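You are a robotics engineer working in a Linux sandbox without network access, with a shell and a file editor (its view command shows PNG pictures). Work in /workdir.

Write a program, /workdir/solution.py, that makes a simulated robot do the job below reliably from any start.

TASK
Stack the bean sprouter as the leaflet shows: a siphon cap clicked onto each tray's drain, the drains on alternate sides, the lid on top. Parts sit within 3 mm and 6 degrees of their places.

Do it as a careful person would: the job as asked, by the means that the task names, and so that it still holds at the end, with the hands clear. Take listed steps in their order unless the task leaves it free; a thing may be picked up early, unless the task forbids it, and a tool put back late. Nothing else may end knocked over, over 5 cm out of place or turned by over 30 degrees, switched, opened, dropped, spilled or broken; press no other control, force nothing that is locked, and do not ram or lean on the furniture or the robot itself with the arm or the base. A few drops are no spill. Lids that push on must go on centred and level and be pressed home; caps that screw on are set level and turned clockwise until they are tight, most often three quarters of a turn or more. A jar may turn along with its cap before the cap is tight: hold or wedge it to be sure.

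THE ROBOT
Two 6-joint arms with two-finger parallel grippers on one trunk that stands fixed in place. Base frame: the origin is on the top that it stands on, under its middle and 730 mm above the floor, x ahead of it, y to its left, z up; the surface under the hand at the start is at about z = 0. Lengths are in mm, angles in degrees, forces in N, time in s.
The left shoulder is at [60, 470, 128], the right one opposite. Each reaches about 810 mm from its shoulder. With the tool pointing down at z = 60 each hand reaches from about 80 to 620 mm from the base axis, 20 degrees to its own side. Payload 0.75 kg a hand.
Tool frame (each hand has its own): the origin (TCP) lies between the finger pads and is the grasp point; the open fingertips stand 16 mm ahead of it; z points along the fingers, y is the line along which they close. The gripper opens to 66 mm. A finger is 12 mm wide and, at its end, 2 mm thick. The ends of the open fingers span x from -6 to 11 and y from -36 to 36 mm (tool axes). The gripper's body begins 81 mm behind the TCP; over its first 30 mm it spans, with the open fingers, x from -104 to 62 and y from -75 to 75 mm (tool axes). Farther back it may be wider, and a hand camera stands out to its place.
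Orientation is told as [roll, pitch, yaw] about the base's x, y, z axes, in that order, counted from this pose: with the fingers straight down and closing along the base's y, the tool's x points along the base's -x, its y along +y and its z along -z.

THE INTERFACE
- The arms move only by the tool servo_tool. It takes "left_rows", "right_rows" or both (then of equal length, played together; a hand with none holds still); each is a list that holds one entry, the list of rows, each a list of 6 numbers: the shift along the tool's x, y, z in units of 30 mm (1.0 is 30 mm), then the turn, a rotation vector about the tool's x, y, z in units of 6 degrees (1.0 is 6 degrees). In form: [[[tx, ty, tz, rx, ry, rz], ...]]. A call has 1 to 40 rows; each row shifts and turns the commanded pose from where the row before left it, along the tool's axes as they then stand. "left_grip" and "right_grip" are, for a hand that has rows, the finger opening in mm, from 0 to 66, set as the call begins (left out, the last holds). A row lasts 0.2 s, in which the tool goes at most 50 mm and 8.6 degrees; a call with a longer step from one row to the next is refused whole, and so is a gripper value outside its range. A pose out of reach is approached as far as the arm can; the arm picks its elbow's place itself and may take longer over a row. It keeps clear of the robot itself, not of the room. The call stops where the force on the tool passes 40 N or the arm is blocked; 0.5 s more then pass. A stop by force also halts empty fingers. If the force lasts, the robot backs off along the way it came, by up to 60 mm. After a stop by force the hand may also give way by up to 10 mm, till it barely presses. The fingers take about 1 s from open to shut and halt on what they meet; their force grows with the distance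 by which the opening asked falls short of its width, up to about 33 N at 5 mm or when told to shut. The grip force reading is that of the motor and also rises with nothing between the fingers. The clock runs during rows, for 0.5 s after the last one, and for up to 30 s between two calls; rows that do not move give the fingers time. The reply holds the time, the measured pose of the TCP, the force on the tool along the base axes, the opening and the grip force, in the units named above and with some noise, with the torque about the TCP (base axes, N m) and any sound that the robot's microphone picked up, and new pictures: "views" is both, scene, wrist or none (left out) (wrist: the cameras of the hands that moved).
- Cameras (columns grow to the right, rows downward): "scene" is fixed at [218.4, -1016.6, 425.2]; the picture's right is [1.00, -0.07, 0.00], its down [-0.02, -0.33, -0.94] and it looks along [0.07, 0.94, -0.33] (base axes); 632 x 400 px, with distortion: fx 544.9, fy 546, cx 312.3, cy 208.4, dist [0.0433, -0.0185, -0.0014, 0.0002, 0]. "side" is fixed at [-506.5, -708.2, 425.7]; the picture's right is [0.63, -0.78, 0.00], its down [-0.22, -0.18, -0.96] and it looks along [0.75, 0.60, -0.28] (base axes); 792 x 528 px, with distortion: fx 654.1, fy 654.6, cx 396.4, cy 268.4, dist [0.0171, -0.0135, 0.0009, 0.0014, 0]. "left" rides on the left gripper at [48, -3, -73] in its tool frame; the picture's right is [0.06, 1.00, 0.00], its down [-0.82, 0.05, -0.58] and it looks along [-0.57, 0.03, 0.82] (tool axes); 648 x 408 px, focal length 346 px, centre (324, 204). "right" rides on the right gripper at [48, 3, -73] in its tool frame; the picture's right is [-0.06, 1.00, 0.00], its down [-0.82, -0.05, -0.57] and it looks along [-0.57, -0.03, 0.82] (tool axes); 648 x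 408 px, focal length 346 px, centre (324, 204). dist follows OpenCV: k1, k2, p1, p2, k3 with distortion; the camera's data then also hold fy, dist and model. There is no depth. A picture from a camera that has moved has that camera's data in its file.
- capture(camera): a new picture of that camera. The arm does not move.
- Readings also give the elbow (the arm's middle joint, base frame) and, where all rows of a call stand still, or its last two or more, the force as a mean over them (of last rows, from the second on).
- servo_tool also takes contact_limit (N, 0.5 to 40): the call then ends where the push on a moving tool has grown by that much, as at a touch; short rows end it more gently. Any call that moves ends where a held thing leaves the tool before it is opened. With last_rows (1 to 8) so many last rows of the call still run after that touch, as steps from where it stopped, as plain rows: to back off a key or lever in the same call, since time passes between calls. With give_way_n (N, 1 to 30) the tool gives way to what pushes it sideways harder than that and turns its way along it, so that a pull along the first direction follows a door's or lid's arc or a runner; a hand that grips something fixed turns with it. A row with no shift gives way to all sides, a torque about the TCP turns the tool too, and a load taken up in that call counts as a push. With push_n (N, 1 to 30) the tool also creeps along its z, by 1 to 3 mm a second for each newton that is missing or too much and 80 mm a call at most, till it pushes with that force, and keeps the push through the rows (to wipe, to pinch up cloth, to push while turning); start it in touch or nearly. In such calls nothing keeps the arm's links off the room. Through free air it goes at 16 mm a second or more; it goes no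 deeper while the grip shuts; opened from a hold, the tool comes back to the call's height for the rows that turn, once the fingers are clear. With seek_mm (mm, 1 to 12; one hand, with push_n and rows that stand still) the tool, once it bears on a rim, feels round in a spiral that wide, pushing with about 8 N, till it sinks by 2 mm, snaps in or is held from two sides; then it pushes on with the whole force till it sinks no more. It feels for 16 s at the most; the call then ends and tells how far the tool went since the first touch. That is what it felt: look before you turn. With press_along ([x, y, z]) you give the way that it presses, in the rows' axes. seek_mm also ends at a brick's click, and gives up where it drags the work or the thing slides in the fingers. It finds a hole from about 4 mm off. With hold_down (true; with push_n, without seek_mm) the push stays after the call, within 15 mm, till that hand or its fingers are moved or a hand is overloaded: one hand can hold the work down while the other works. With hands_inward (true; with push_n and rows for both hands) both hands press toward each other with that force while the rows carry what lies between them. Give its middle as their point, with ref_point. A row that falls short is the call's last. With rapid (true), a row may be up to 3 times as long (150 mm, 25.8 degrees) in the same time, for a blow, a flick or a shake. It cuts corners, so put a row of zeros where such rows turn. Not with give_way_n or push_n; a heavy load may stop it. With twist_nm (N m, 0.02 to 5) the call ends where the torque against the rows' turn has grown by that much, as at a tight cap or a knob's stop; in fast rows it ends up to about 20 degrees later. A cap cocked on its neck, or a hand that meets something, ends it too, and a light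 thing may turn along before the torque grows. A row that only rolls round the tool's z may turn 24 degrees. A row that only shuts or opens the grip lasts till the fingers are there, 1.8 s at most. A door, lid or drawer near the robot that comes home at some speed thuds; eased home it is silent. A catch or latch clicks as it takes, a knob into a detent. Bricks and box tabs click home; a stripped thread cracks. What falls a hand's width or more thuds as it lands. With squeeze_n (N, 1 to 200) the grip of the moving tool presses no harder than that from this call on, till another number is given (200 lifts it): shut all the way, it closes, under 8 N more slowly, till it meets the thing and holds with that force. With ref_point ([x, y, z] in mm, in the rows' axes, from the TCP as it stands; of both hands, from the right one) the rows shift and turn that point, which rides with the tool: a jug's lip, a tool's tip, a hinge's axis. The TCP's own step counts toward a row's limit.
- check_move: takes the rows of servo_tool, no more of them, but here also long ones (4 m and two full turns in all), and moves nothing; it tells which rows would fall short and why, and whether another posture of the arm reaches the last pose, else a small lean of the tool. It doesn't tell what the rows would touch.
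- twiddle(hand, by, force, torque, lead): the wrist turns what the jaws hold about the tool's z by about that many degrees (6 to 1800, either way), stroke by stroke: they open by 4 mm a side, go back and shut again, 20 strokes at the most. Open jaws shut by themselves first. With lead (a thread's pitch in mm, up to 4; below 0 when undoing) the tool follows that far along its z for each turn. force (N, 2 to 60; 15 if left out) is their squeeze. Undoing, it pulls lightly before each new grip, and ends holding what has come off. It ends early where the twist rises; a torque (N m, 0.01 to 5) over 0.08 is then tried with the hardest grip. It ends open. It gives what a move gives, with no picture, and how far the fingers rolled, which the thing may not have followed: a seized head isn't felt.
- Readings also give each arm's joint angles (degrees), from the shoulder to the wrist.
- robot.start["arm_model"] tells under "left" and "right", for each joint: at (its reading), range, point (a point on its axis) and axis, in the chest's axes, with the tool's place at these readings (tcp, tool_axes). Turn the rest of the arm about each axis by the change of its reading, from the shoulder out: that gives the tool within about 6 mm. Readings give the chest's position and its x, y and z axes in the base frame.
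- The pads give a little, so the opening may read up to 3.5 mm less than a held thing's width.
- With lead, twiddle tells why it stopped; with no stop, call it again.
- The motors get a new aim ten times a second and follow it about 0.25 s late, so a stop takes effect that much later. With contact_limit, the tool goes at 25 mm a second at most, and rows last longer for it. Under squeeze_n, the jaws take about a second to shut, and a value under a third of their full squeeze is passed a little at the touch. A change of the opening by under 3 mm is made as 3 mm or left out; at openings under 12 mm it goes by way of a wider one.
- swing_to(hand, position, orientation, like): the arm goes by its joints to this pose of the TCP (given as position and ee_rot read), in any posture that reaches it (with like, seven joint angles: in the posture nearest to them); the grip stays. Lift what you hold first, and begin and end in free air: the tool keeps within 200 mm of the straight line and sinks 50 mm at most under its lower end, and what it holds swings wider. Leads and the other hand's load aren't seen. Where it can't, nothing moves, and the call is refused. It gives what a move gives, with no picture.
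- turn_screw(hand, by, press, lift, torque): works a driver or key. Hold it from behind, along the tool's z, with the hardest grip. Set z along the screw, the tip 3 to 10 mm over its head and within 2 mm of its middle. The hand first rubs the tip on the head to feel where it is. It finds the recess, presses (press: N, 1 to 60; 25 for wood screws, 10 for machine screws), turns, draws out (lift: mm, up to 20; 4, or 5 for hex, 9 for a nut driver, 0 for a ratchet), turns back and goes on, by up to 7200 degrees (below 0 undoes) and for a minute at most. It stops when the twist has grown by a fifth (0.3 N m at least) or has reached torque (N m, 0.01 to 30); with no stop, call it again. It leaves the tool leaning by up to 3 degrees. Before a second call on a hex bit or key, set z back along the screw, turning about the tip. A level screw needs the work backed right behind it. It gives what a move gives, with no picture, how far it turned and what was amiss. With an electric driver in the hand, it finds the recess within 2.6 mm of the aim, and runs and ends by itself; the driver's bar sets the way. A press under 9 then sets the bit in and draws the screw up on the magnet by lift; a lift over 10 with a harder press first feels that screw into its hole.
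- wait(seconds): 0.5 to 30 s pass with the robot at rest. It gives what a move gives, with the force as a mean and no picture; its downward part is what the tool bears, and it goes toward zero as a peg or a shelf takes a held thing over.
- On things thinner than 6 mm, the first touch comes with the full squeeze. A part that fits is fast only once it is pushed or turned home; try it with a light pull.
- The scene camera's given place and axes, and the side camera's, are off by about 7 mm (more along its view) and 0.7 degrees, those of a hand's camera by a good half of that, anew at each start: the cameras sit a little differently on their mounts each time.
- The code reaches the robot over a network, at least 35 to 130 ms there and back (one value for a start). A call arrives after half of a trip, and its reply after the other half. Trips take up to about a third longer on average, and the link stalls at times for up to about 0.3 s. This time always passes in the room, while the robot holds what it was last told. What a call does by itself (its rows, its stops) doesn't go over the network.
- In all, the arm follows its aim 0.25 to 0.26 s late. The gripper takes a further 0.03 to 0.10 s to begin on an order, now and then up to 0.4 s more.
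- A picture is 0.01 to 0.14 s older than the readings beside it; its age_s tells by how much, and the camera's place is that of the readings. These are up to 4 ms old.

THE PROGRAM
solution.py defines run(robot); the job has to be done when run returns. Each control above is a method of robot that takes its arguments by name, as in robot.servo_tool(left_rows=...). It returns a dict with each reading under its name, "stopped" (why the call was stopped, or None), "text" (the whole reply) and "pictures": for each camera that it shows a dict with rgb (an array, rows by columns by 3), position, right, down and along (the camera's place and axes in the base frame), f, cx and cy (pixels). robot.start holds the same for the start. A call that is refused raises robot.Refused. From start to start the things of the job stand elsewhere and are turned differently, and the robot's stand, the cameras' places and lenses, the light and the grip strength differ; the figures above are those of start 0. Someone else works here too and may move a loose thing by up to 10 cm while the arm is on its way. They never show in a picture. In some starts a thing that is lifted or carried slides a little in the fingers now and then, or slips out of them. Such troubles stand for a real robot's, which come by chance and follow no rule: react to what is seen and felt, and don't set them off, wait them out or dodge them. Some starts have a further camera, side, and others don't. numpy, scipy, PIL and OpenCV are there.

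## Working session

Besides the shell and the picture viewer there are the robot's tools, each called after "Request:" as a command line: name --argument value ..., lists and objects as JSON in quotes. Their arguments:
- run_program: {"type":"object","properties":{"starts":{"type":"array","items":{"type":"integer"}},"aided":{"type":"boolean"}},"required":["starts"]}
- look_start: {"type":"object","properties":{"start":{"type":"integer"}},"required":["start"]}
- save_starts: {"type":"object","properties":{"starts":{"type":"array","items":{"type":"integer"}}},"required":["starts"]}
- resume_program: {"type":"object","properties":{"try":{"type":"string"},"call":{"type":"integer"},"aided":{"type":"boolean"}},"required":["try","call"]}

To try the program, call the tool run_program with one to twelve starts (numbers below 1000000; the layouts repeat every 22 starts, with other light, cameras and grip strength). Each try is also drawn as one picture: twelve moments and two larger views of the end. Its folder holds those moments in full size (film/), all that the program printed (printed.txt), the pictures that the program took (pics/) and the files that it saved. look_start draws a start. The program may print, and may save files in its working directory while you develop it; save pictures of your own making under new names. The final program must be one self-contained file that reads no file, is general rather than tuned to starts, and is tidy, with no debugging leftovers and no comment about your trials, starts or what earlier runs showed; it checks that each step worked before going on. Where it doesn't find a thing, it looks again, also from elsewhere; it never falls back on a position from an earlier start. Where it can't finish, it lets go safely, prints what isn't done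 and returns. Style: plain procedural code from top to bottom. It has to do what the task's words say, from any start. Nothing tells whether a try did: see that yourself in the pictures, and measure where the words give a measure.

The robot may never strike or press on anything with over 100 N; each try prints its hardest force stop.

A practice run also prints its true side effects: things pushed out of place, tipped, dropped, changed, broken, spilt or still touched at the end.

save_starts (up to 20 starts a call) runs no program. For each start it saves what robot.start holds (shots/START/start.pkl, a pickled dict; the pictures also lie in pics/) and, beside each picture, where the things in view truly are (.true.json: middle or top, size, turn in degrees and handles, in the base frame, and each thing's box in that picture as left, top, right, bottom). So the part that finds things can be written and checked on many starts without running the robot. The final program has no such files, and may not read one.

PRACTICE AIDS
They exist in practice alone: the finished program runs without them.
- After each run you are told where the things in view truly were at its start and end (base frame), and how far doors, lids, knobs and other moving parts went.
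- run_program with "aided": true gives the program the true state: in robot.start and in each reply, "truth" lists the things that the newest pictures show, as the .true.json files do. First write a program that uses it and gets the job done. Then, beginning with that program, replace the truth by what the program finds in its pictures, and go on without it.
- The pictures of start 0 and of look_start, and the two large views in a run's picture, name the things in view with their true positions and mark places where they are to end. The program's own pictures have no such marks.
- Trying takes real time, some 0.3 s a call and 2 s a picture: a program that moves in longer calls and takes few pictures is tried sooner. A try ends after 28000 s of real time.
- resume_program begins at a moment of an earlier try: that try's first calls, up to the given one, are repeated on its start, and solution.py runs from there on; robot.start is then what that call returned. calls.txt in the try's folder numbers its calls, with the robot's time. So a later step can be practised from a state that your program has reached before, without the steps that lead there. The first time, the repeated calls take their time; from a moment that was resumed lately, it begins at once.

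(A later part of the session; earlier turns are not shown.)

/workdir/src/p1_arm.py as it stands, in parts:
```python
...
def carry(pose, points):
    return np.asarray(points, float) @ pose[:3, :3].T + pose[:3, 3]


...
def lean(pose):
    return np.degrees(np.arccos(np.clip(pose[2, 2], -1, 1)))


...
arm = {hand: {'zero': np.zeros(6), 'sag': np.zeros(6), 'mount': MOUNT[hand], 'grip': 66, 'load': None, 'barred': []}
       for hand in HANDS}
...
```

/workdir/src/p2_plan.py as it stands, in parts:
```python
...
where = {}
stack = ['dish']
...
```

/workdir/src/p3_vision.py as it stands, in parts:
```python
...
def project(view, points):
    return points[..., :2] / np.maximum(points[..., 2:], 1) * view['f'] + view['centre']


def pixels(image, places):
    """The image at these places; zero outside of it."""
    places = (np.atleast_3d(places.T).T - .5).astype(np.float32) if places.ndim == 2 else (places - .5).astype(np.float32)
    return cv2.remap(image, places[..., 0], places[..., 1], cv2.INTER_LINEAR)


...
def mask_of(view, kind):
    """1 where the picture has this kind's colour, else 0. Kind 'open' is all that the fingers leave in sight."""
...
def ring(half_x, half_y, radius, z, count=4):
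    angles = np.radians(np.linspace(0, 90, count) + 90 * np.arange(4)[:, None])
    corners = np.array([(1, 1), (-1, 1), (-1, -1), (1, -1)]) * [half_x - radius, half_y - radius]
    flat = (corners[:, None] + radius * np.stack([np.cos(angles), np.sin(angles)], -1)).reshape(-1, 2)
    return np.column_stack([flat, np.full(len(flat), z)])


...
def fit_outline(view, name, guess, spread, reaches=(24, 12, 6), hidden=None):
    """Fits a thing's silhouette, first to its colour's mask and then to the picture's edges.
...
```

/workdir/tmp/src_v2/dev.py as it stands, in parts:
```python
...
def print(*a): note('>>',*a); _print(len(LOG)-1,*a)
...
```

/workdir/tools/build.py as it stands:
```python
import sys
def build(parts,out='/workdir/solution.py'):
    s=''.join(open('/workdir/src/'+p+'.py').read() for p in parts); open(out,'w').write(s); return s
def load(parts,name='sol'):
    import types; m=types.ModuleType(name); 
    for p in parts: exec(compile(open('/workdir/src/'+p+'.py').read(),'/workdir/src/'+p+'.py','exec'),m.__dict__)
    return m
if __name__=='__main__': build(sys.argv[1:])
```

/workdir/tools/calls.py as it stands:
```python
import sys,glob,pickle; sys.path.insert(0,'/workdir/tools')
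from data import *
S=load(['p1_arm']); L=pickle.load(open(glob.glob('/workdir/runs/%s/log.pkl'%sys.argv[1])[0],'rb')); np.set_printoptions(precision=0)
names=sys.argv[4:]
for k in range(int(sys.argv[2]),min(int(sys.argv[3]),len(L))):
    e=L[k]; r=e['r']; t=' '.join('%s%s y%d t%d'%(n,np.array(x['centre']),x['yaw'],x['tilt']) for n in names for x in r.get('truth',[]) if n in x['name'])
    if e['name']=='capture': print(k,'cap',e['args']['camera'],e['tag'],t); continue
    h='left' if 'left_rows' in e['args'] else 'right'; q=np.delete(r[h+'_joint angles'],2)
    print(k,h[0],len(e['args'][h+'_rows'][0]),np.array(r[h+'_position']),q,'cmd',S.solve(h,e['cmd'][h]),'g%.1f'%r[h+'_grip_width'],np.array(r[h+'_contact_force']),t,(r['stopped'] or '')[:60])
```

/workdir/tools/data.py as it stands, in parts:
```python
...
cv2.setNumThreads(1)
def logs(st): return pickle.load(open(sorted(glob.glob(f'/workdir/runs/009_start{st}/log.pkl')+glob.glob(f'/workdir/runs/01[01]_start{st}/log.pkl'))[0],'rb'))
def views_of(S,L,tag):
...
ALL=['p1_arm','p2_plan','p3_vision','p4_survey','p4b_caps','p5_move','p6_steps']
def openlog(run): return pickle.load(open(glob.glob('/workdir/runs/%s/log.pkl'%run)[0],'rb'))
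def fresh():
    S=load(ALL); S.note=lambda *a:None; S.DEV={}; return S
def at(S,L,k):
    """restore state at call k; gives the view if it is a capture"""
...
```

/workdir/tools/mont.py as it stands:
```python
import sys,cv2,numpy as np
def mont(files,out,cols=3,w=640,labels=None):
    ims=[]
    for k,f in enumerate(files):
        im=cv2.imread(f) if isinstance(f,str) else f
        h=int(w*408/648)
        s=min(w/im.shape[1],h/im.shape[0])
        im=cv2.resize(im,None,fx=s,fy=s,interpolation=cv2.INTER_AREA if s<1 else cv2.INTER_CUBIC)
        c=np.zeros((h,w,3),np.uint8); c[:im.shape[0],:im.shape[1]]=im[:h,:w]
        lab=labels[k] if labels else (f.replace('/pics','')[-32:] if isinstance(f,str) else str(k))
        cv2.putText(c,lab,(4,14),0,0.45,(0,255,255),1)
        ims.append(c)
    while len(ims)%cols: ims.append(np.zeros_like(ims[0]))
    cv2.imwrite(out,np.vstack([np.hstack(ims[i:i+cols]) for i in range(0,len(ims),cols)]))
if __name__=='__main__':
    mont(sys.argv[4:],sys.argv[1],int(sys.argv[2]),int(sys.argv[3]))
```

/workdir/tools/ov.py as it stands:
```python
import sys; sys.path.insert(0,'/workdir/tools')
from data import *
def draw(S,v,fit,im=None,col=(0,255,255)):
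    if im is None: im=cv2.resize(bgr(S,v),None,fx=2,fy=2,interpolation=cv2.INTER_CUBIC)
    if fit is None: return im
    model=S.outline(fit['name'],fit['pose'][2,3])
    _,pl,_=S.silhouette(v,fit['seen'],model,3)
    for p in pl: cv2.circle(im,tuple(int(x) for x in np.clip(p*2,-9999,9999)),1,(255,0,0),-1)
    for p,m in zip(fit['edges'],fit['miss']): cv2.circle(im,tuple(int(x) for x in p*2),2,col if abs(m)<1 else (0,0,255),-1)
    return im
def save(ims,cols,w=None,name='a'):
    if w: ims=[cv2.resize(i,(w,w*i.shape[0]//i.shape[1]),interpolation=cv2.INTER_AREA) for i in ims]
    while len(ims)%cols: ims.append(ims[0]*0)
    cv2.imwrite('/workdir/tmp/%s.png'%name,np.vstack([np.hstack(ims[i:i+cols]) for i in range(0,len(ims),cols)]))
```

View /workdir/tmp/a.png

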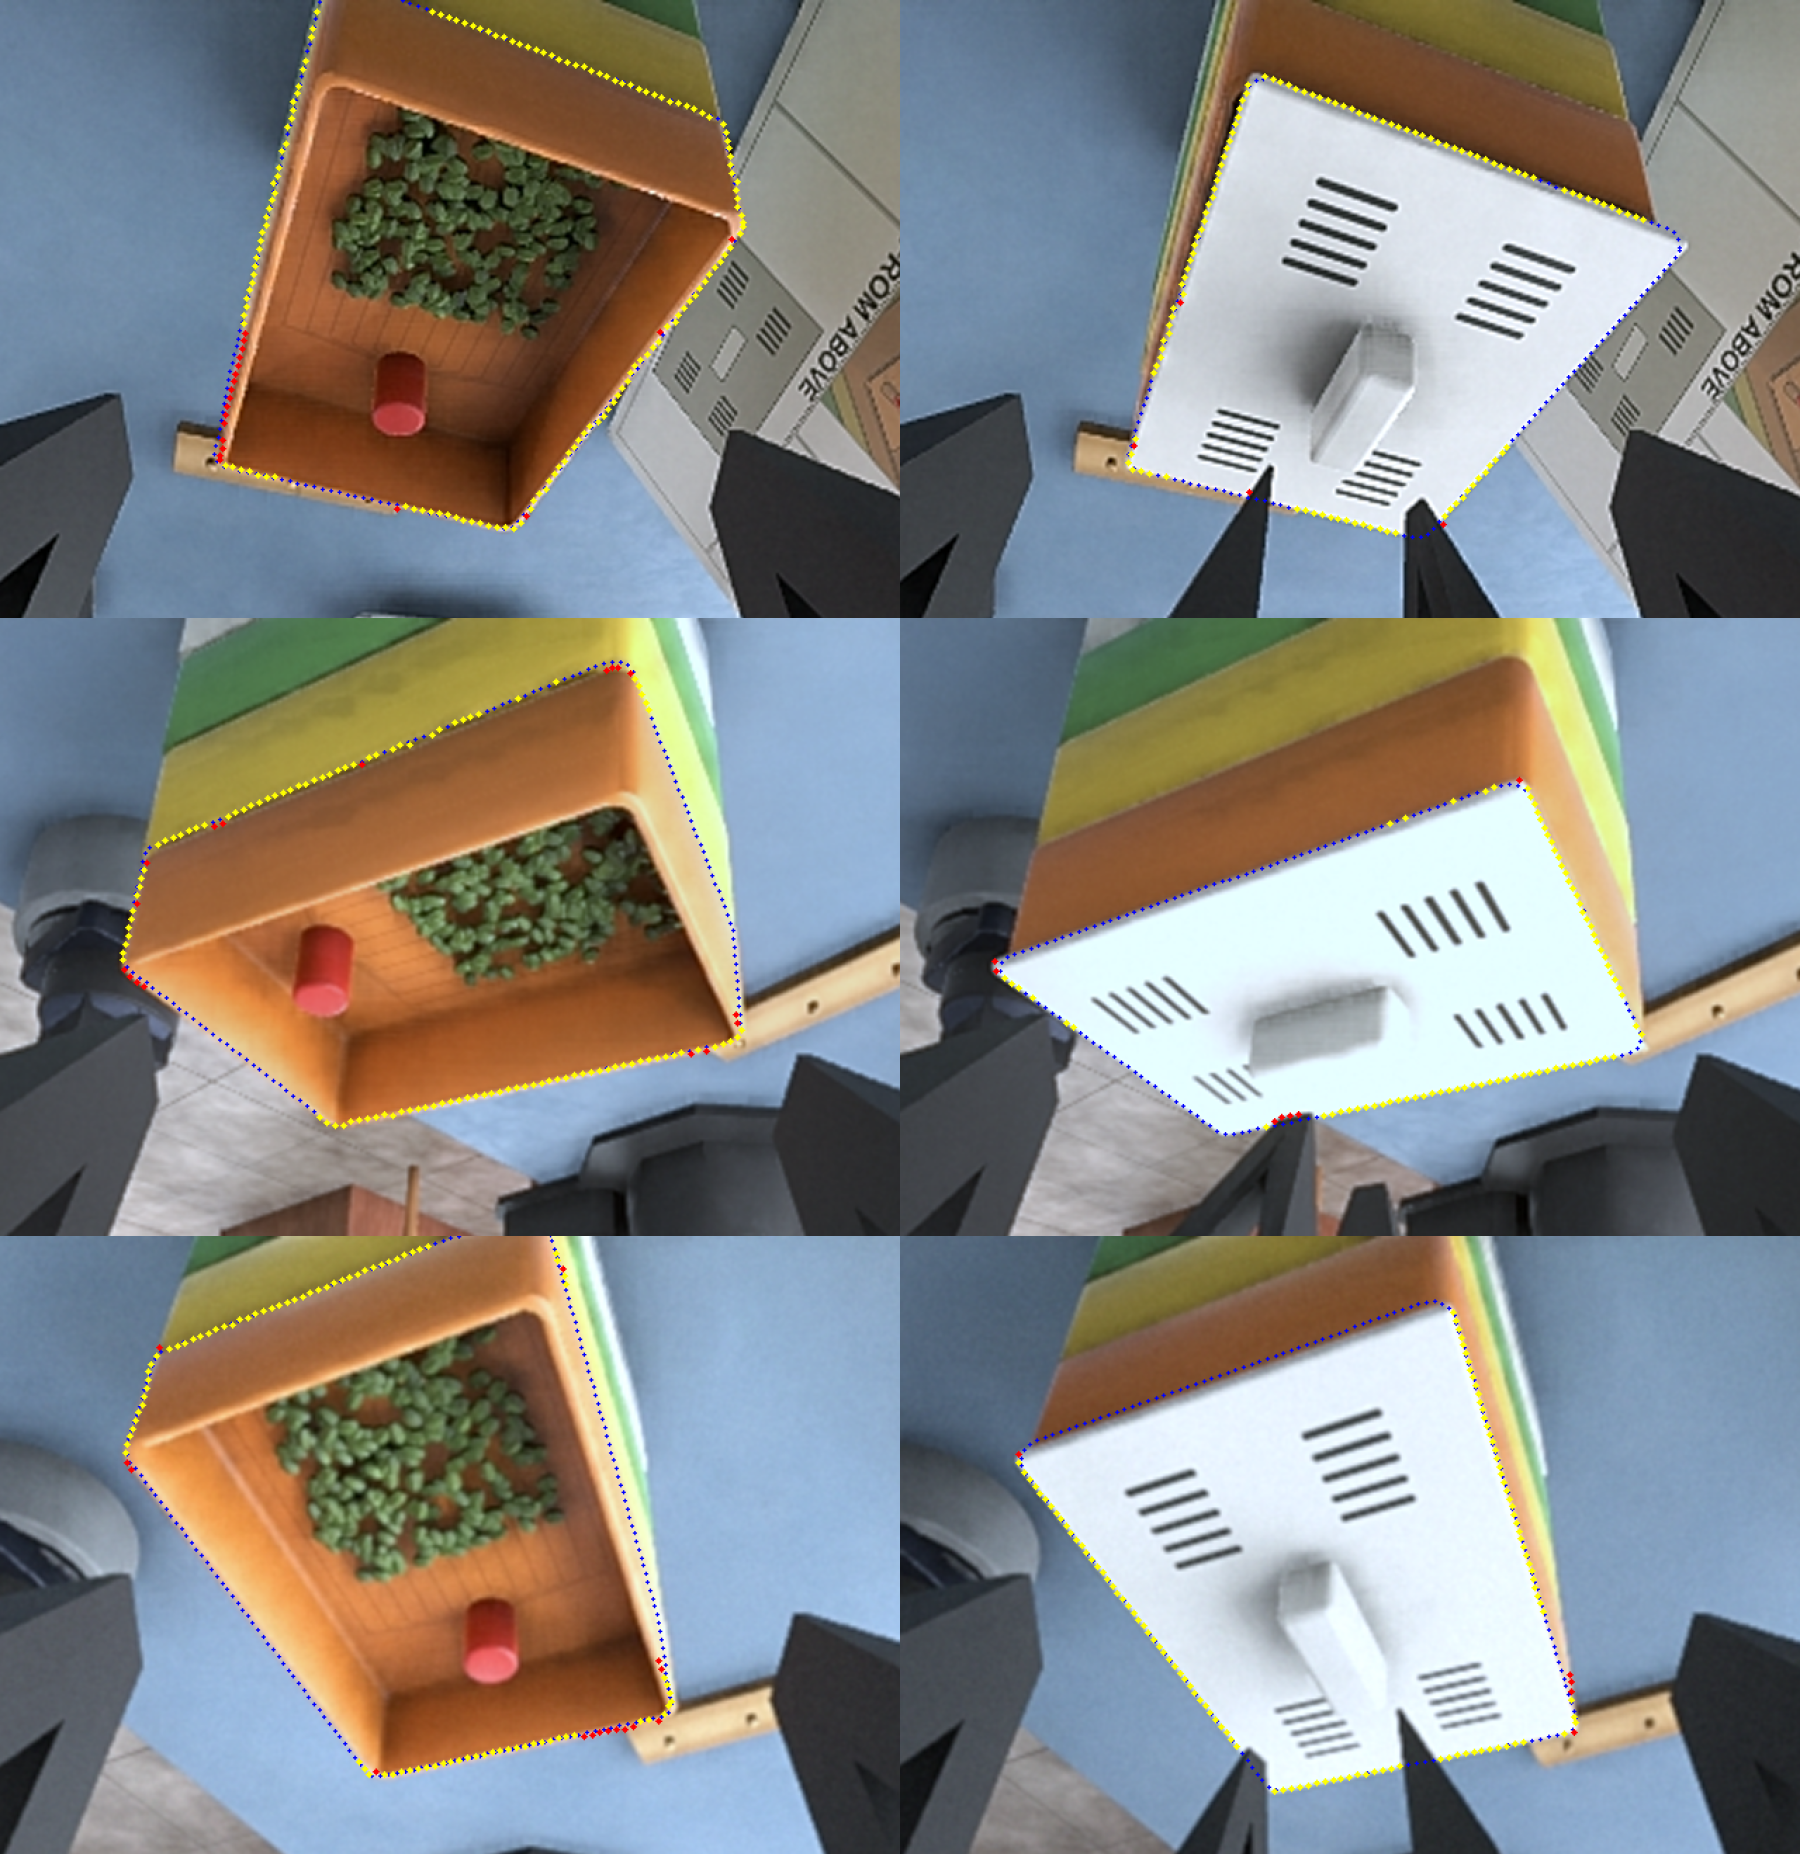

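```bash
cd /workdir; export OMP_NUM_THREADS=1; cat > tmp/t1.py <<'E'
import sys; sys.path.insert(0,'/workdir/tools')
from ov import *
S=fresh(); ims=[]
for run,k,name in [('022_start1',392,'orange'),('022_start1',410,'lid'),('022_start0',390,'orange'),('022_start0',441,'lid')]:
    L=openlog(run); v=at(S,L,k)
    im=draw(S,v,None); m=cv2.resize(S.mask_of(v,name),None,fx=2,fy=2,interpolation=0)
    raw=cv2.resize(v['rgb'][...,::-1].copy(),None,fx=2,fy=2,interpolation=cv2.INTER_CUBIC)
    raw[m<.5]=raw[m<.5]//3
    print(S.arm[v['hand']]['gain'])
    ims.append(raw[:440,330:970])
L=openlog('022_start7')
for k in (399,402):
    v=at(S,L,k); ims.append(draw(S,v,None)[:550,250:1050][:550]); ims[-1]=cv2.resize(ims[-1],(640,440))
save(ims,2,800)
E
python3 tmp/t1.py; python3 tools/calls.py 022_start7 453 473 lid orange | cut -c1-12,100-260
```

```text
[0.91 1.   1.13]
[0.91 1.   1.13]
[0.97 1.   1.05]
[0.97 1.   1.05]
453 r 5 [ 43.2 [ 6.  0. -1.] lid[ 430. -444.   15.] y-173 t0 orange[292.   0. 142.] y-92 t0 
454 r 6 [ 43.2 [ -0.  -1. -10.] lid[ 427. -445.   37.] y-174 t1 orange[292.   0. 142.] y-92 t0 
455 cap left
456 r 31 [30 [-10. -21. -11.] lid[295.  -7. 214.] y-94 t1 orange[292.   0. 142.] y-92 t0 
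457 cap left
458 r 2 [296[3. 4. 7.] lid[292.  -4. 191.] y-93 t0 orange[292.   0. 142.] y-92 t0 
459 r 2 [295[ 0. -2.  3.] lid[290.  -1. 189.] y-93 t1 orange[292.   0. 142.] y-92 t0 
460 r 2 [295[10. 18.  4.] lid[291.   1. 187.] y-93 t1 orange[292.   0. 142.] y-92 t0 
461 cap left
462 r 2 [295[11. 24.  6.] lid[290.   1. 186.] y-93 t2 orange[292.   0. 142.] y-92 t0 
463 r 2 [297[-0.  1. -8.] lid[292.   1. 188.] y-94 t2 orange[292.   0. 142.] y-92 t0 
464 cap left
465 r 5 [298[-10. -19.  -9.] lid[293.   2. 180.] y-94 t2 orange[292.   0. 142.] y-92 t0 
466 r 5 [298[ -5. -10.  -0.] lid[293.   3. 179.] y-94 t2 orange[292.   0. 142.] y-92 t0 
467 r 5 [299[-12. -20.  -5.] lid[293.   4. 178.] y-94 t2 orange[292.   0. 142.] y-92 t0 
468 cap left
469 r 5 [297[-10. -18.  -5.] lid[297.   3. 177.] y-94 t2 orange[295.   0. 142.] y-92 t0 
470 r 11 [29 [-13. -25. -13.] lid[297.   3. 177.] y-94 t2 orange[295.   0. 142.] y-92 t0 
471 cap left
472 l 20 [27 [10.  0.  6.] lid[297.   3. 177.] y-94 t2 orange[295.   0. 142.] y-92 t0 
```

View /workdir/tmp/a.png

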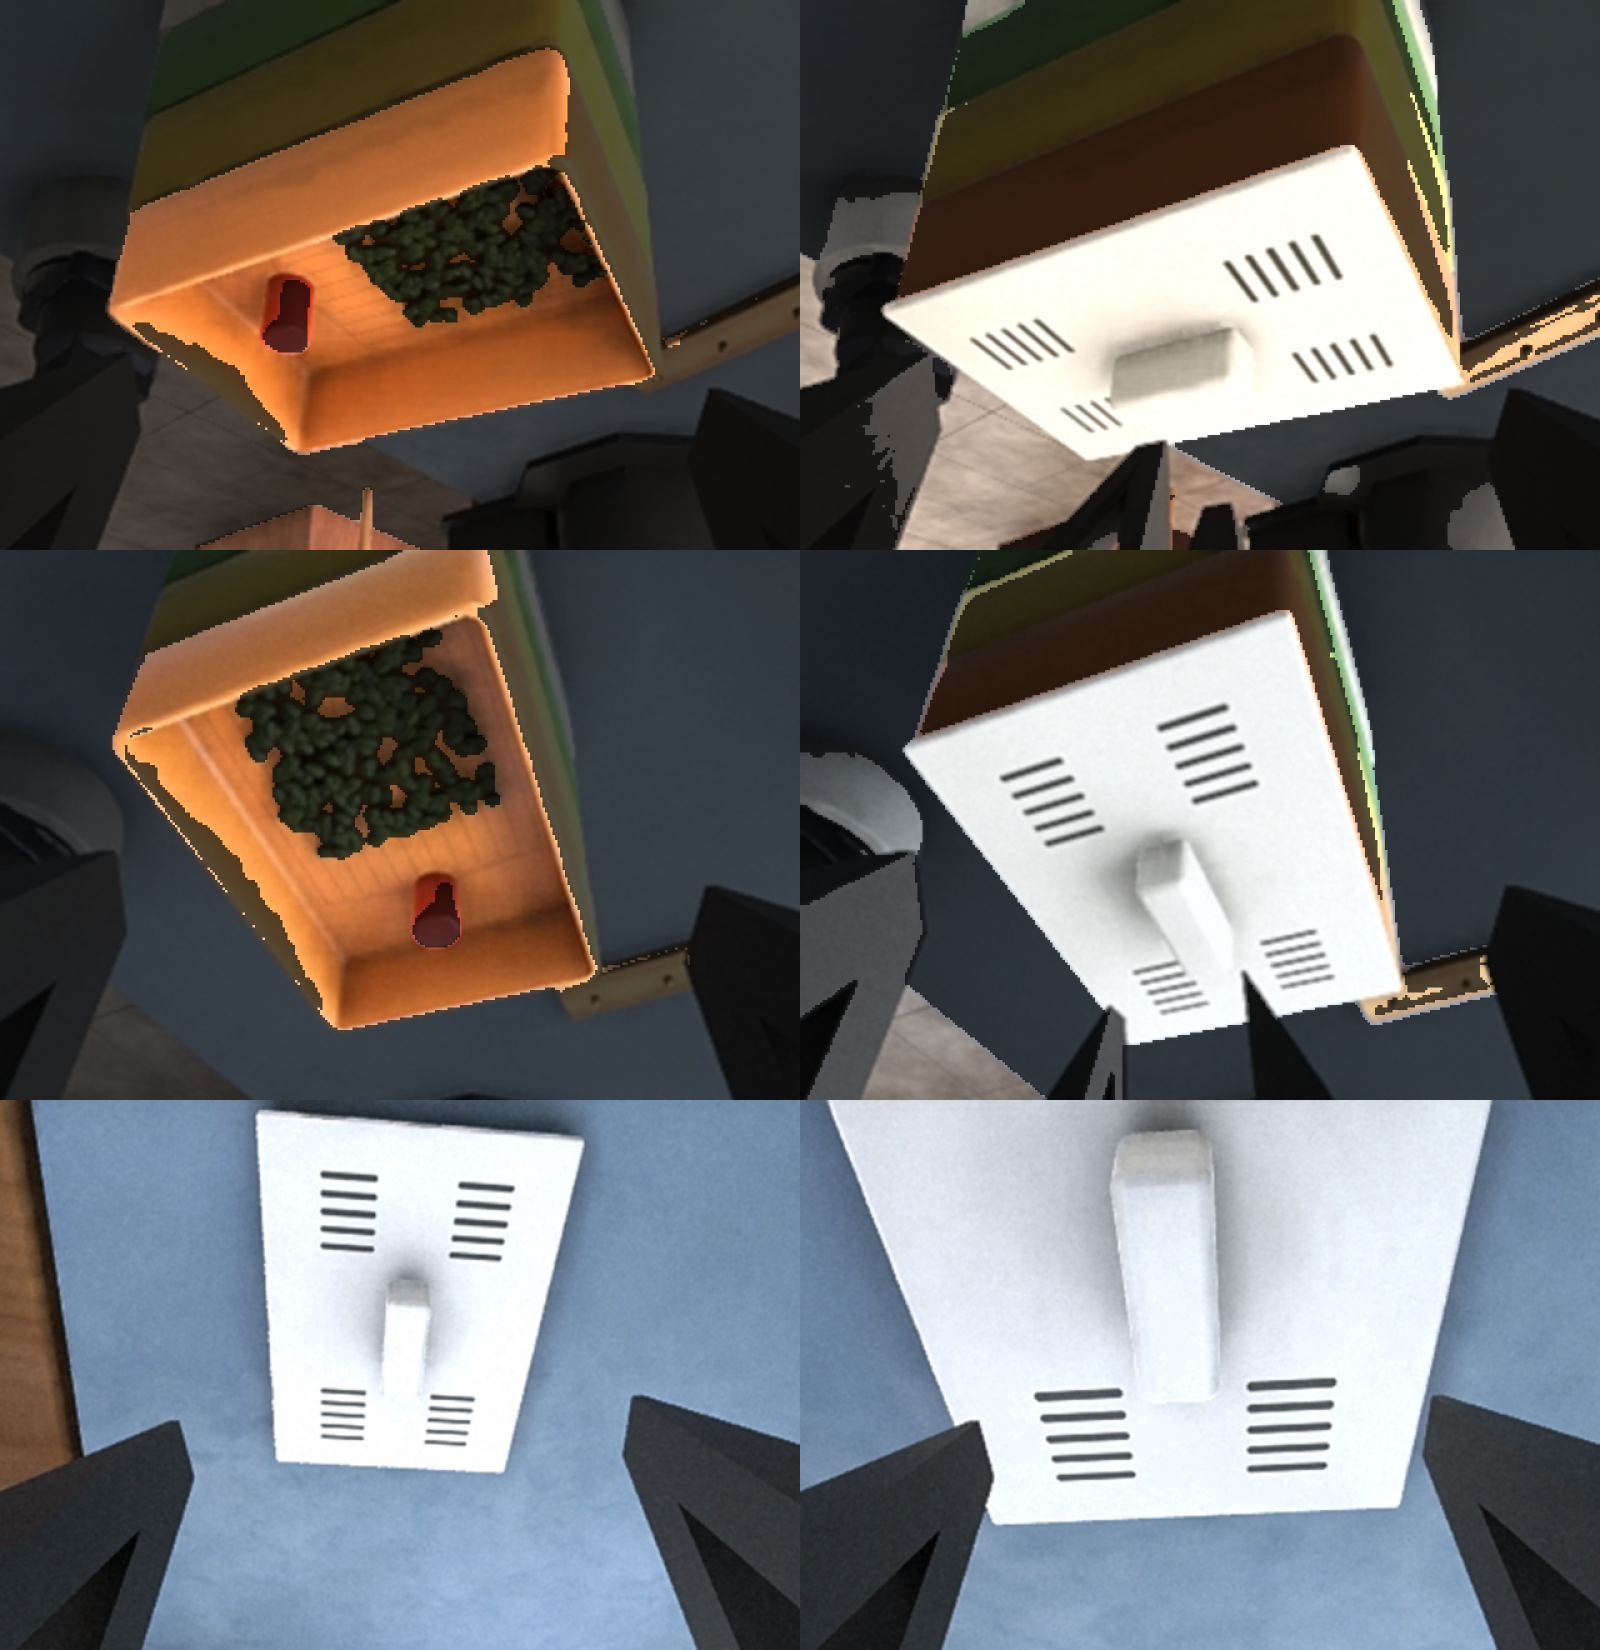

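```bash
cd /workdir; export OMP_NUM_THREADS=1; cat > tools/ev_shear.py <<'E'
import sys; sys.path.insert(0,'/workdir/tools')
from data import *
import os
np.set_printoptions(precision=0)
S=load(['p1_arm'])
for d in sorted(sum([glob.glob('/workdir/runs/%s'%a) for a in sys.argv[1:]],[])):
    L=pickle.load(open(d+'/log.pkl','rb')); T={}; last=None; print(os.path.basename(d))
    marks={int(l.split()[0]):l.split(None,2)[2].strip() for l in open(d+'/notes.txt') if l.split()[1:2]==['==']}
    for k,e in enumerate(L):
        for t in e['r'].get('truth') or []:
            for n in ('dish','green','yellow','orange','lid'):
                if n in t['name']: T[n]=t
        if k in marks or k==len(L)-1:
            if 'dish' not in T: continue
            D=T['dish']; s=''
            for n in ('green','yellow','orange','lid'):
                if n in T and T[n]['centre'][2]>50:
                    o=np.subtract(T[n]['centre'],D['centre']); s+=' %s(%+d %+d z%d y%+d t%d)'%(n[0],o[0],o[1],T[n]['centre'][2],(T[n]['yaw']-D['yaw']+90)%180-90,T[n]['tilt'])
            if s: print('  ',k,'dish',D['centre'][:2],D['yaw'],s)
E
python3 tools/ev_shear.py '022_*' '021_start[016]'; grep -h "after\| ref" runs/022_start[0167]/notes.txt
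```

```text
021_start0
   80 dish [234.0, 11.0] -95.0  g(+1 +0 z62 y+0 t0)
   188 dish [233.0, 9.0] -94.0  g(-1 -1 z62 y+0 t0)
   223 dish [233.0, 9.0] -94.0  g(-1 -1 z62 y+0 t0) y(-1 -2 z102 y-1 t0)
   332 dish [233.0, 9.0] -94.0  g(-1 -1 z62 y+0 t0) y(-1 -2 z102 y-1 t0)
   369 dish [233.0, 9.0] -94.0  g(-1 -1 z62 y+0 t0) y(-1 -2 z102 y-1 t0) o(+0 -2 z142 y-1 t0)
   877 dish [233.0, 9.0] -94.0  g(-1 -1 z62 y+0 t0) y(-1 -2 z102 y+0 t0) o(+0 -1 z142 y-1 t0)
021_start1
   79 dish [221.0, 3.0] 165.0  g(+1 -2 z62 y+0 t0)
   163 dish [221.0, 2.0] 165.0  g(+1 -1 z62 y+0 t0)
   200 dish [221.0, 2.0] 165.0  g(+1 -1 z62 y+0 t0) y(+2 -2 z102 y+0 t0)
   262 dish [221.0, 2.0] 165.0  g(+1 -1 z62 y+0 t0) y(+2 -2 z102 y+0 t0)
   287 dish [221.0, 2.0] 165.0  g(+1 -1 z62 y+0 t0) y(+2 -2 z102 y+0 t0)
021_start6
   105 dish [200.0, -8.0] -12.0  g(+1 +1 z62 y+0 t0)
   188 dish [200.0, -8.0] -12.0  g(+1 +0 z62 y+0 t0)
   221 dish [200.0, -8.0] -12.0  g(+1 +0 z62 y+0 t0) y(+1 -1 z102 y+1 t0)
   310 dish [200.0, -8.0] -12.0  g(+1 +0 z62 y+0 t0) y(+1 -1 z102 y+1 t0)
022_start0
   90 dish [234.0, 12.0] -96.0  g(-1 -1 z62 y+0 t0)
   162 dish [234.0, 12.0] -96.0  g(-1 -1 z62 y+0 t0)
   195 dish [234.0, 12.0] -96.0  g(-1 -1 z62 y+0 t0) y(-2 -2 z102 y+0 t0)
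   279 dish [234.0, 12.0] -96.0  g(-1 -1 z62 y+0 t0) y(-2 -2 z102 y+0 t0)
   314 dish [234.0, 12.0] -96.0  g(-1 -1 z62 y+0 t0) y(-2 -2 z102 y+0 t0) o(-1 -2 z142 y+0 t0)
   375 dish [234.0, 12.0] -96.0  g(-1 -1 z62 y+0 t0) y(-2 -2 z102 y+0 t0) o(-1 -1 z142 y+0 t0)
   441 dish [234.0, 12.0] -96.0  g(-1 -1 z62 y+0 t0) y(-2 -2 z102 y+0 t0) o(-1 -1 z142 y+0 t0) l(-1 -1 z174 y+0 t0)
   444 dish [234.0, 12.0] -96.0  g(-1 -1 z62 y+0 t0) y(-2 -2 z102 y+0 t0) o(-1 -1 z142 y+0 t0) l(-1 -1 z174 y+0 t0)
022_start1
   77 dish [221.0, 3.0] 165.0  g(+1 +1 z62 y+0 t0)
   174 dish [221.0, 3.0] 165.0  g(+1 +0 z62 y+0 t0)
   210 dish [221.0, 3.0] 165.0  g(+1 +0 z62 y+0 t0) y(+1 -1 z102 y+0 t0)
   272 dish [221.0, 3.0] 165.0  g(+1 -1 z62 y+0 t0) y(+1 -2 z102 y+0 t0)
   305 dish [221.0, 3.0] 165.0  g(+1 -1 z62 y+0 t0) y(+1 -2 z102 y+0 t0) o(+1 -3 z142 y+0 t0)
   377 dish [221.0, 3.0] 165.0  g(+1 -1 z62 y+0 t0) y(+1 -2 z102 y+0 t0) o(+1 -3 z142 y+0 t0)
   410 dish [222.0, 4.0] 165.0  g(+0 +0 z62 y+0 t0) y(+1 +1 z102 y+0 t0) o(+1 +2 z142 y+0 t0) l(+1 +3 z174 y+0 t0)
   413 dish [222.0, 4.0] 165.0  g(+0 +0 z62 y+0 t0) y(+1 +1 z102 y+0 t0) o(+1 +2 z142 y+0 t0) l(+1 +3 z174 y+0 t0)
022_start2
   81 dish [245.0, -49.0] -138.0  g(-1 +0 z62 y+0 t0)
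   287 dish [245.0, -49.0] -138.0  g(-1 +0 z62 y+0 t0)
022_start5
   78 dish [230.0, -21.0] -95.0  g(+0 +0 z62 y+0 t0)
   192 dish [230.0, -21.0] -95.0  g(+0 +0 z62 y+0 t0)
   277 dish [230.0, -21.0] -95.0  g(+0 -1 z62 y+0 t0) y(+1 -2 z102 y+0 t0)
   335 dish [230.0, -21.0] -95.0  g(+0 -1 z62 y+0 t0) y(+0 -1 z102 y+0 t0)
   423 dish [232.0, -22.0] -96.0  g(-1 +0 z62 y+0 t0) y(-1 +0 z102 y-1 t0) o(-1 -1 z142 y-1 t0)
   552 dish [232.0, -22.0] -96.0  g(-1 -1 z62 y+0 t0) y(-2 -2 z102 y+0 t0) o(-3 -3 z142 y+0 t0)
   708 dish [232.0, -22.0] -96.0  g(-1 -1 z62 y+0 t0) y(-2 -2 z102 y+0 t0) o(-3 -3 z142 y+0 t0)
022_start6
   122 dish [200.0, -7.0] -12.0  g(+1 -1 z62 y+0 t0)
   207 dish [200.0, -8.0] -12.0  g(+1 -1 z62 y+0 t0)
   243 dish [200.0, -8.0] -12.0  g(+1 -1 z62 y+0 t0) y(+1 -2 z102 y+0 t0)
   332 dish [200.0, -8.0] -12.0  g(+1 -2 z62 y+0 t0) y(+0 -3 z102 y+0 t0)
   364 dish [200.0, -8.0] -12.0  g(+1 -2 z62 y+0 t0) y(+1 -3 z102 y+0 t0) o(+1 -3 z142 y+0 t0)
   420 dish [200.0, -8.0] -12.0  g(+1 -2 z62 y+0 t0) y(+0 -3 z102 y+0 t0) o(+0 -3 z142 y+0 t0)
   450 dish [200.0, -8.0] -12.0  g(+1 -2 z62 y+0 t0) y(+0 -3 z102 y+0 t0) o(+0 -3 z142 y+0 t0) l(+0 -2 z174 y+0 t0)
   453 dish [200.0, -8.0] -12.0  g(+1 -2 z62 y+0 t0) y(+0 -3 z102 y+0 t0) o(+0 -3 z142 y+0 t0) l(+0 -2 z174 y+0 t0)
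022_start7
   76 dish [293.0, -3.0] -92.0  g(-1 +0 z62 y+0 t0)
   160 dish [293.0, -3.0] -92.0  g(-1 +1 z62 y+0 t0)
   192 dish [293.0, -3.0] -92.0  g(-1 +1 z62 y+0 t0) y(+0 +2 z102 y+0 t0)
   289 dish [293.0, -3.0] -92.0  g(-1 +0 z62 y+0 t0) y(+0 -1 z102 y+0 t0)
   321 dish [293.0, -3.0] -92.0  g(-1 +0 z62 y+0 t0) y(-1 -1 z102 y+0 t0) o(-2 -1 z142 y+0 t0)
   395 dish [293.0, -3.0] -92.0  g(-1 +0 z62 y+0 t0) y(-1 -1 z102 y+0 t0) o(-2 -1 z142 y+0 t0)
   471 dish [293.0, -3.0] -92.0  g(+0 +1 z62 y+0 t0) y(+1 +2 z102 y+0 t0) o(+2 +3 z142 y+0 t0) l(+4 +6 z177 y-2 t2)
   474 dish [293.0, -3.0] -92.0  g(+0 +1 z62 y+0 t0) y(+1 +2 z102 y+0 t0) o(+2 +3 z142 y+0 t0) l(+4 +6 z177 y-2 t2)
76 ref [-1.4 -0.6 0.4 -0.5 0.2 -0.3] 0.75 0.65
90 after [-1.1 -0.1 -0.8 0.1 -0.3 -0.2] 0.89 gap -0.4
177 ref [-0.5 0.6 -0.5 0.5 -0.3 -0.1] 0.91 0.8
195 after [-1. 0.6 0.3 -0.3 0.1 -0.2] 0.96 gap 0.7
277 pressed 7 [ 0.6 -2.3 -2.7] {'' 'snap'} [0.9 2.7 2.4] stopped in row 3 right hand: the force on the tool passed its limit at 40 N the readings are from after the stop; the commanded pose is now the measured one T[ -0.7 0.2 -15.5] t0
294 ref [-1.1 -1.2 -0.5 -0.4 -0.4 0.2] 0.82 0.74
314 after [-1. -0.8 1.7 -0.4 0.3 -0.3] 0.61 gap 2.5
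423 ref [ 1.5 0.5 -1.3 0.2 0.4 -0.2] 0.5 0.47
441 after [ 2. -0.4 1. -0.8 0.9 0.3] 0.58 gap 2.8
59 ref [-0.9 0.3 0.6 0. -0.2 0.1] 0.93 0.86
77 after [ 1.5 -1.2 0.5 -0.2 0.8 -0.1] 0.85 gap 1.7
189 ref [-0.2 2.3 0.7 -0.2 0.5 -0.2] 0.98 0.91
210 after [ 0.2 -0.7 -0. -0.1 -0.1 0.1] 0.97 gap 0.2
286 ref [ 1.9 -2.8 -2.5 0.1 0.2 0.2] 0.76 0.76
305 after [ 1.2 -1.1 1.6 -0.5 0.3 0.1] 0.84 gap 2.4
392 ref [ 1. 1.1 -1.3 0.7 0.4 0.1] 0.51 0.51
410 after [ 0.3 -6.1 1.2 -0.9 0.1 0.3] 0.43 gap 2.2
60 ref [-1.1 -0.2 -0.2 -0.2 -0.3 0.1] 0.93 0.89
99 ref [ 0.3 -0.2 -0.4 -0.1 -0.4 -0. ] 0.93 0.87
122 after [-0.4 -0.4 0.8 -0.1 -0.8 -0.1] 0.94 gap 2.0
222 ref [ 0.7 -0.9 0.3 0.2 -0.5 0.1] 0.99 0.91
243 after [ 0.1 1. -0.3 -0.1 0.2 -0. ] 0.95 gap -0.0
347 ref [-1.5 2.3 -0.6 -0.1 0. -0.3] 0.74 0.67
364 after [-0.8 1.6 1.5 0.1 -0.2 0.5] 0.73 gap 1.8
435 ref [1. 1.5 0.9 0.1 0.5 0.3] 0.91 0.82
450 after [-0.8 -1. -1.4 0.2 0.8 0.3] 0.77 gap -0.2
59 ref [-3.3 -0.5 0.8 -0.5 0.3 -0.3] 0.78 0.73
76 after [-0.9 -0.6 -0.3 -0.6 0.1 0.2] 0.91 gap 0.4
175 ref [ 0.2 0. 0.9 0.5 0. -0.1] 0.99 0.99
192 after [ 1.4 -0.4 -0. -0.4 0. -0.1] 0.94 gap 0.3
270 pressed 7 [-0.5 -1.4 -2. ] {''} [-1.8 -5.7 0.2] stopped in row 2 right hand: the force on the tool passed its limit at 40 N the readings are from after the stop; the commanded pose is now the measured one T[ 1.4 0. -14.5] t3
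287 pressed 7 [ 0.1 -2.4 -2.9] {'' 'snap'} [-4.9 -8.7 -3.2] stopped in row 3 right hand: the force on the tool passed its limit at 40 N the readings are from after the stop; the commanded pose is now the measured one T[ -0.6 0. -15.5] t0
304 ref [ 0.9 1.5 -0.6 -0.4 -0.3 0.2] 0.83 0.79
321 after [-0.2 -1.1 0.2 0.1 0.3 0.3] 0.75 gap 0.7
410 ref [-2. 0.5 1.6 -0.4 -0.1 0.4] 0.67 0.66
455 ref [-4.8 0.9 1.7 0. 1.5 -0.7] 0.78 0.71
471 after [ 2.9 -6. 0.3 -0.3 -1.3 -1.5] 0.61 gap 2.4
```

```bash
cd /workdir; export OMP_NUM_THREADS=1
cat > tmp/t1.py <<'E'
import sys; sys.path.insert(0,'/workdir/tools')
from ov import *
S=fresh(); ims=[]
o=S.outline
def outline(name,z):
    if name!='lid': return o(name,z)
    return np.vstack([S.ring(74.6,54.6,.6,10),S.ring(75,55,1,9.5),S.ring(75,55,1,6.5),S.ring(74.6,54.6,.6,6),S.ring(71,51,.5,0,2)])
S.outline=outline
acc=[]
for run in ['022_start7','022_start0','022_start1','022_start6','022_start5']:
    L=openlog(run)
    ks=[int(l.split()[0]) for l in open('/workdir/runs/%s/notes.txt'%run) if 'look lid' in l][:2]
    for k in ks:
        v=at(S,L,k); fit=S.fit_outline(v,'lid',S.where['lid'],(15,15,4,1.5,1.5,8),(45,24,12,6))
        x,y=np.meshgrid(np.arange(-85,85,.2),np.arange(-65,65,.2)); P=np.stack([x,y,10+0*x],-1)
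        im=S.pixels(v['rgb'].astype(np.float32),S.project(v,S.carry(fit['seen'],P)))
        print(run,k,fit['match'],np.std(fit['miss']),fit['pose'][2,3],S.lean(fit['pose']))
        g=im.mean(2); dark=cv2.morphologyEx(g,cv2.MORPH_BLACKHAT,np.ones((27,27)))*(np.abs(x)<68)*(np.abs(y)<48)*(np.abs(x)>25)
        n,lab,st,c=cv2.connectedComponentsWithStats((dark>dark.max()*.4).astype(np.uint8))
        C=np.array([(c[i,0]*.2-85,c[i,1]*.2-65,st[i,2]*.2,st[i,3]*.2) for i in range(1,n) if st[i,4]>300])
        print(len(C),np.sort(np.abs(C[:,0])).reshape(5,-1).mean(1) if len(C)==20 else '',np.abs(C[:,1]).mean(),C[:,:2].mean(0),C[:,2:].mean(0))
        ims.append(np.clip(im[...,::-1],0,255).astype(np.uint8))
save(ims[:4],2,600)
E
python3 tmp/t1.py
```

```text
022_start7 399 0.8605769230769231 0.5308626857191922 1.4006910315479786 0.4178571545794129
20 [32.43 38.75 45.09 51.44 57.79] 24.09506256086938 [0.16 0.21] [ 2.59 19.81]
022_start7 442 0.9027027027027027 0.4359422273068621 1.371787594351133 0.4405130430446545
20 [32.45 38.78 45.11 51.47 57.81] 24.189893607644365 [0.2  0.25] [ 2.73 19.92]
022_start0 379 1.0 0.15617063487448546 1.0619423263460703 0.7551786847321104
20 [32.37 38.68 45.   51.33 57.68] 24.341532805616332 [0.32 0.67] [ 2.31 19.73]
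022_start0 410 1.0 0.1508403196048034 1.267813378692324 0.77181863584835
20 [32.35 38.67 44.99 51.33 57.68] 24.346397964998765 [0.29 0.71] [ 2.34 19.72]
022_start1 381 1.0 0.08620449247155039 0.2509743444373953 0.29201446125299907
20 [32.37 38.68 45.02 51.34 57.67] 24.17020969484048 [0.14 0.22] [ 2.5  19.72]
022_start6 424 1.0 0.13103908502286765 1.0388963701541911 0.2679083874967683
20 [32.39 38.72 45.05 51.38 57.76] 24.11604805391793 [0.1  0.01] [ 2.62 20.09]
022_start5 556 0.994535519125683 0.13481614451168772 1.1416786514560044 0.4872224168054396
20 [32.36 38.68 44.98 51.31 57.69] 24.1225321103607 [0.18 0.28] [ 2.57 19.82]
022_start5 581 1.0 0.13852629955160048 1.0414809433174241 0.5575094028003895
20 [32.38 38.7  45.02 51.36 57.71] 24.132951878762462 [0.1  0.26] [ 2.64 19.9 ]
```

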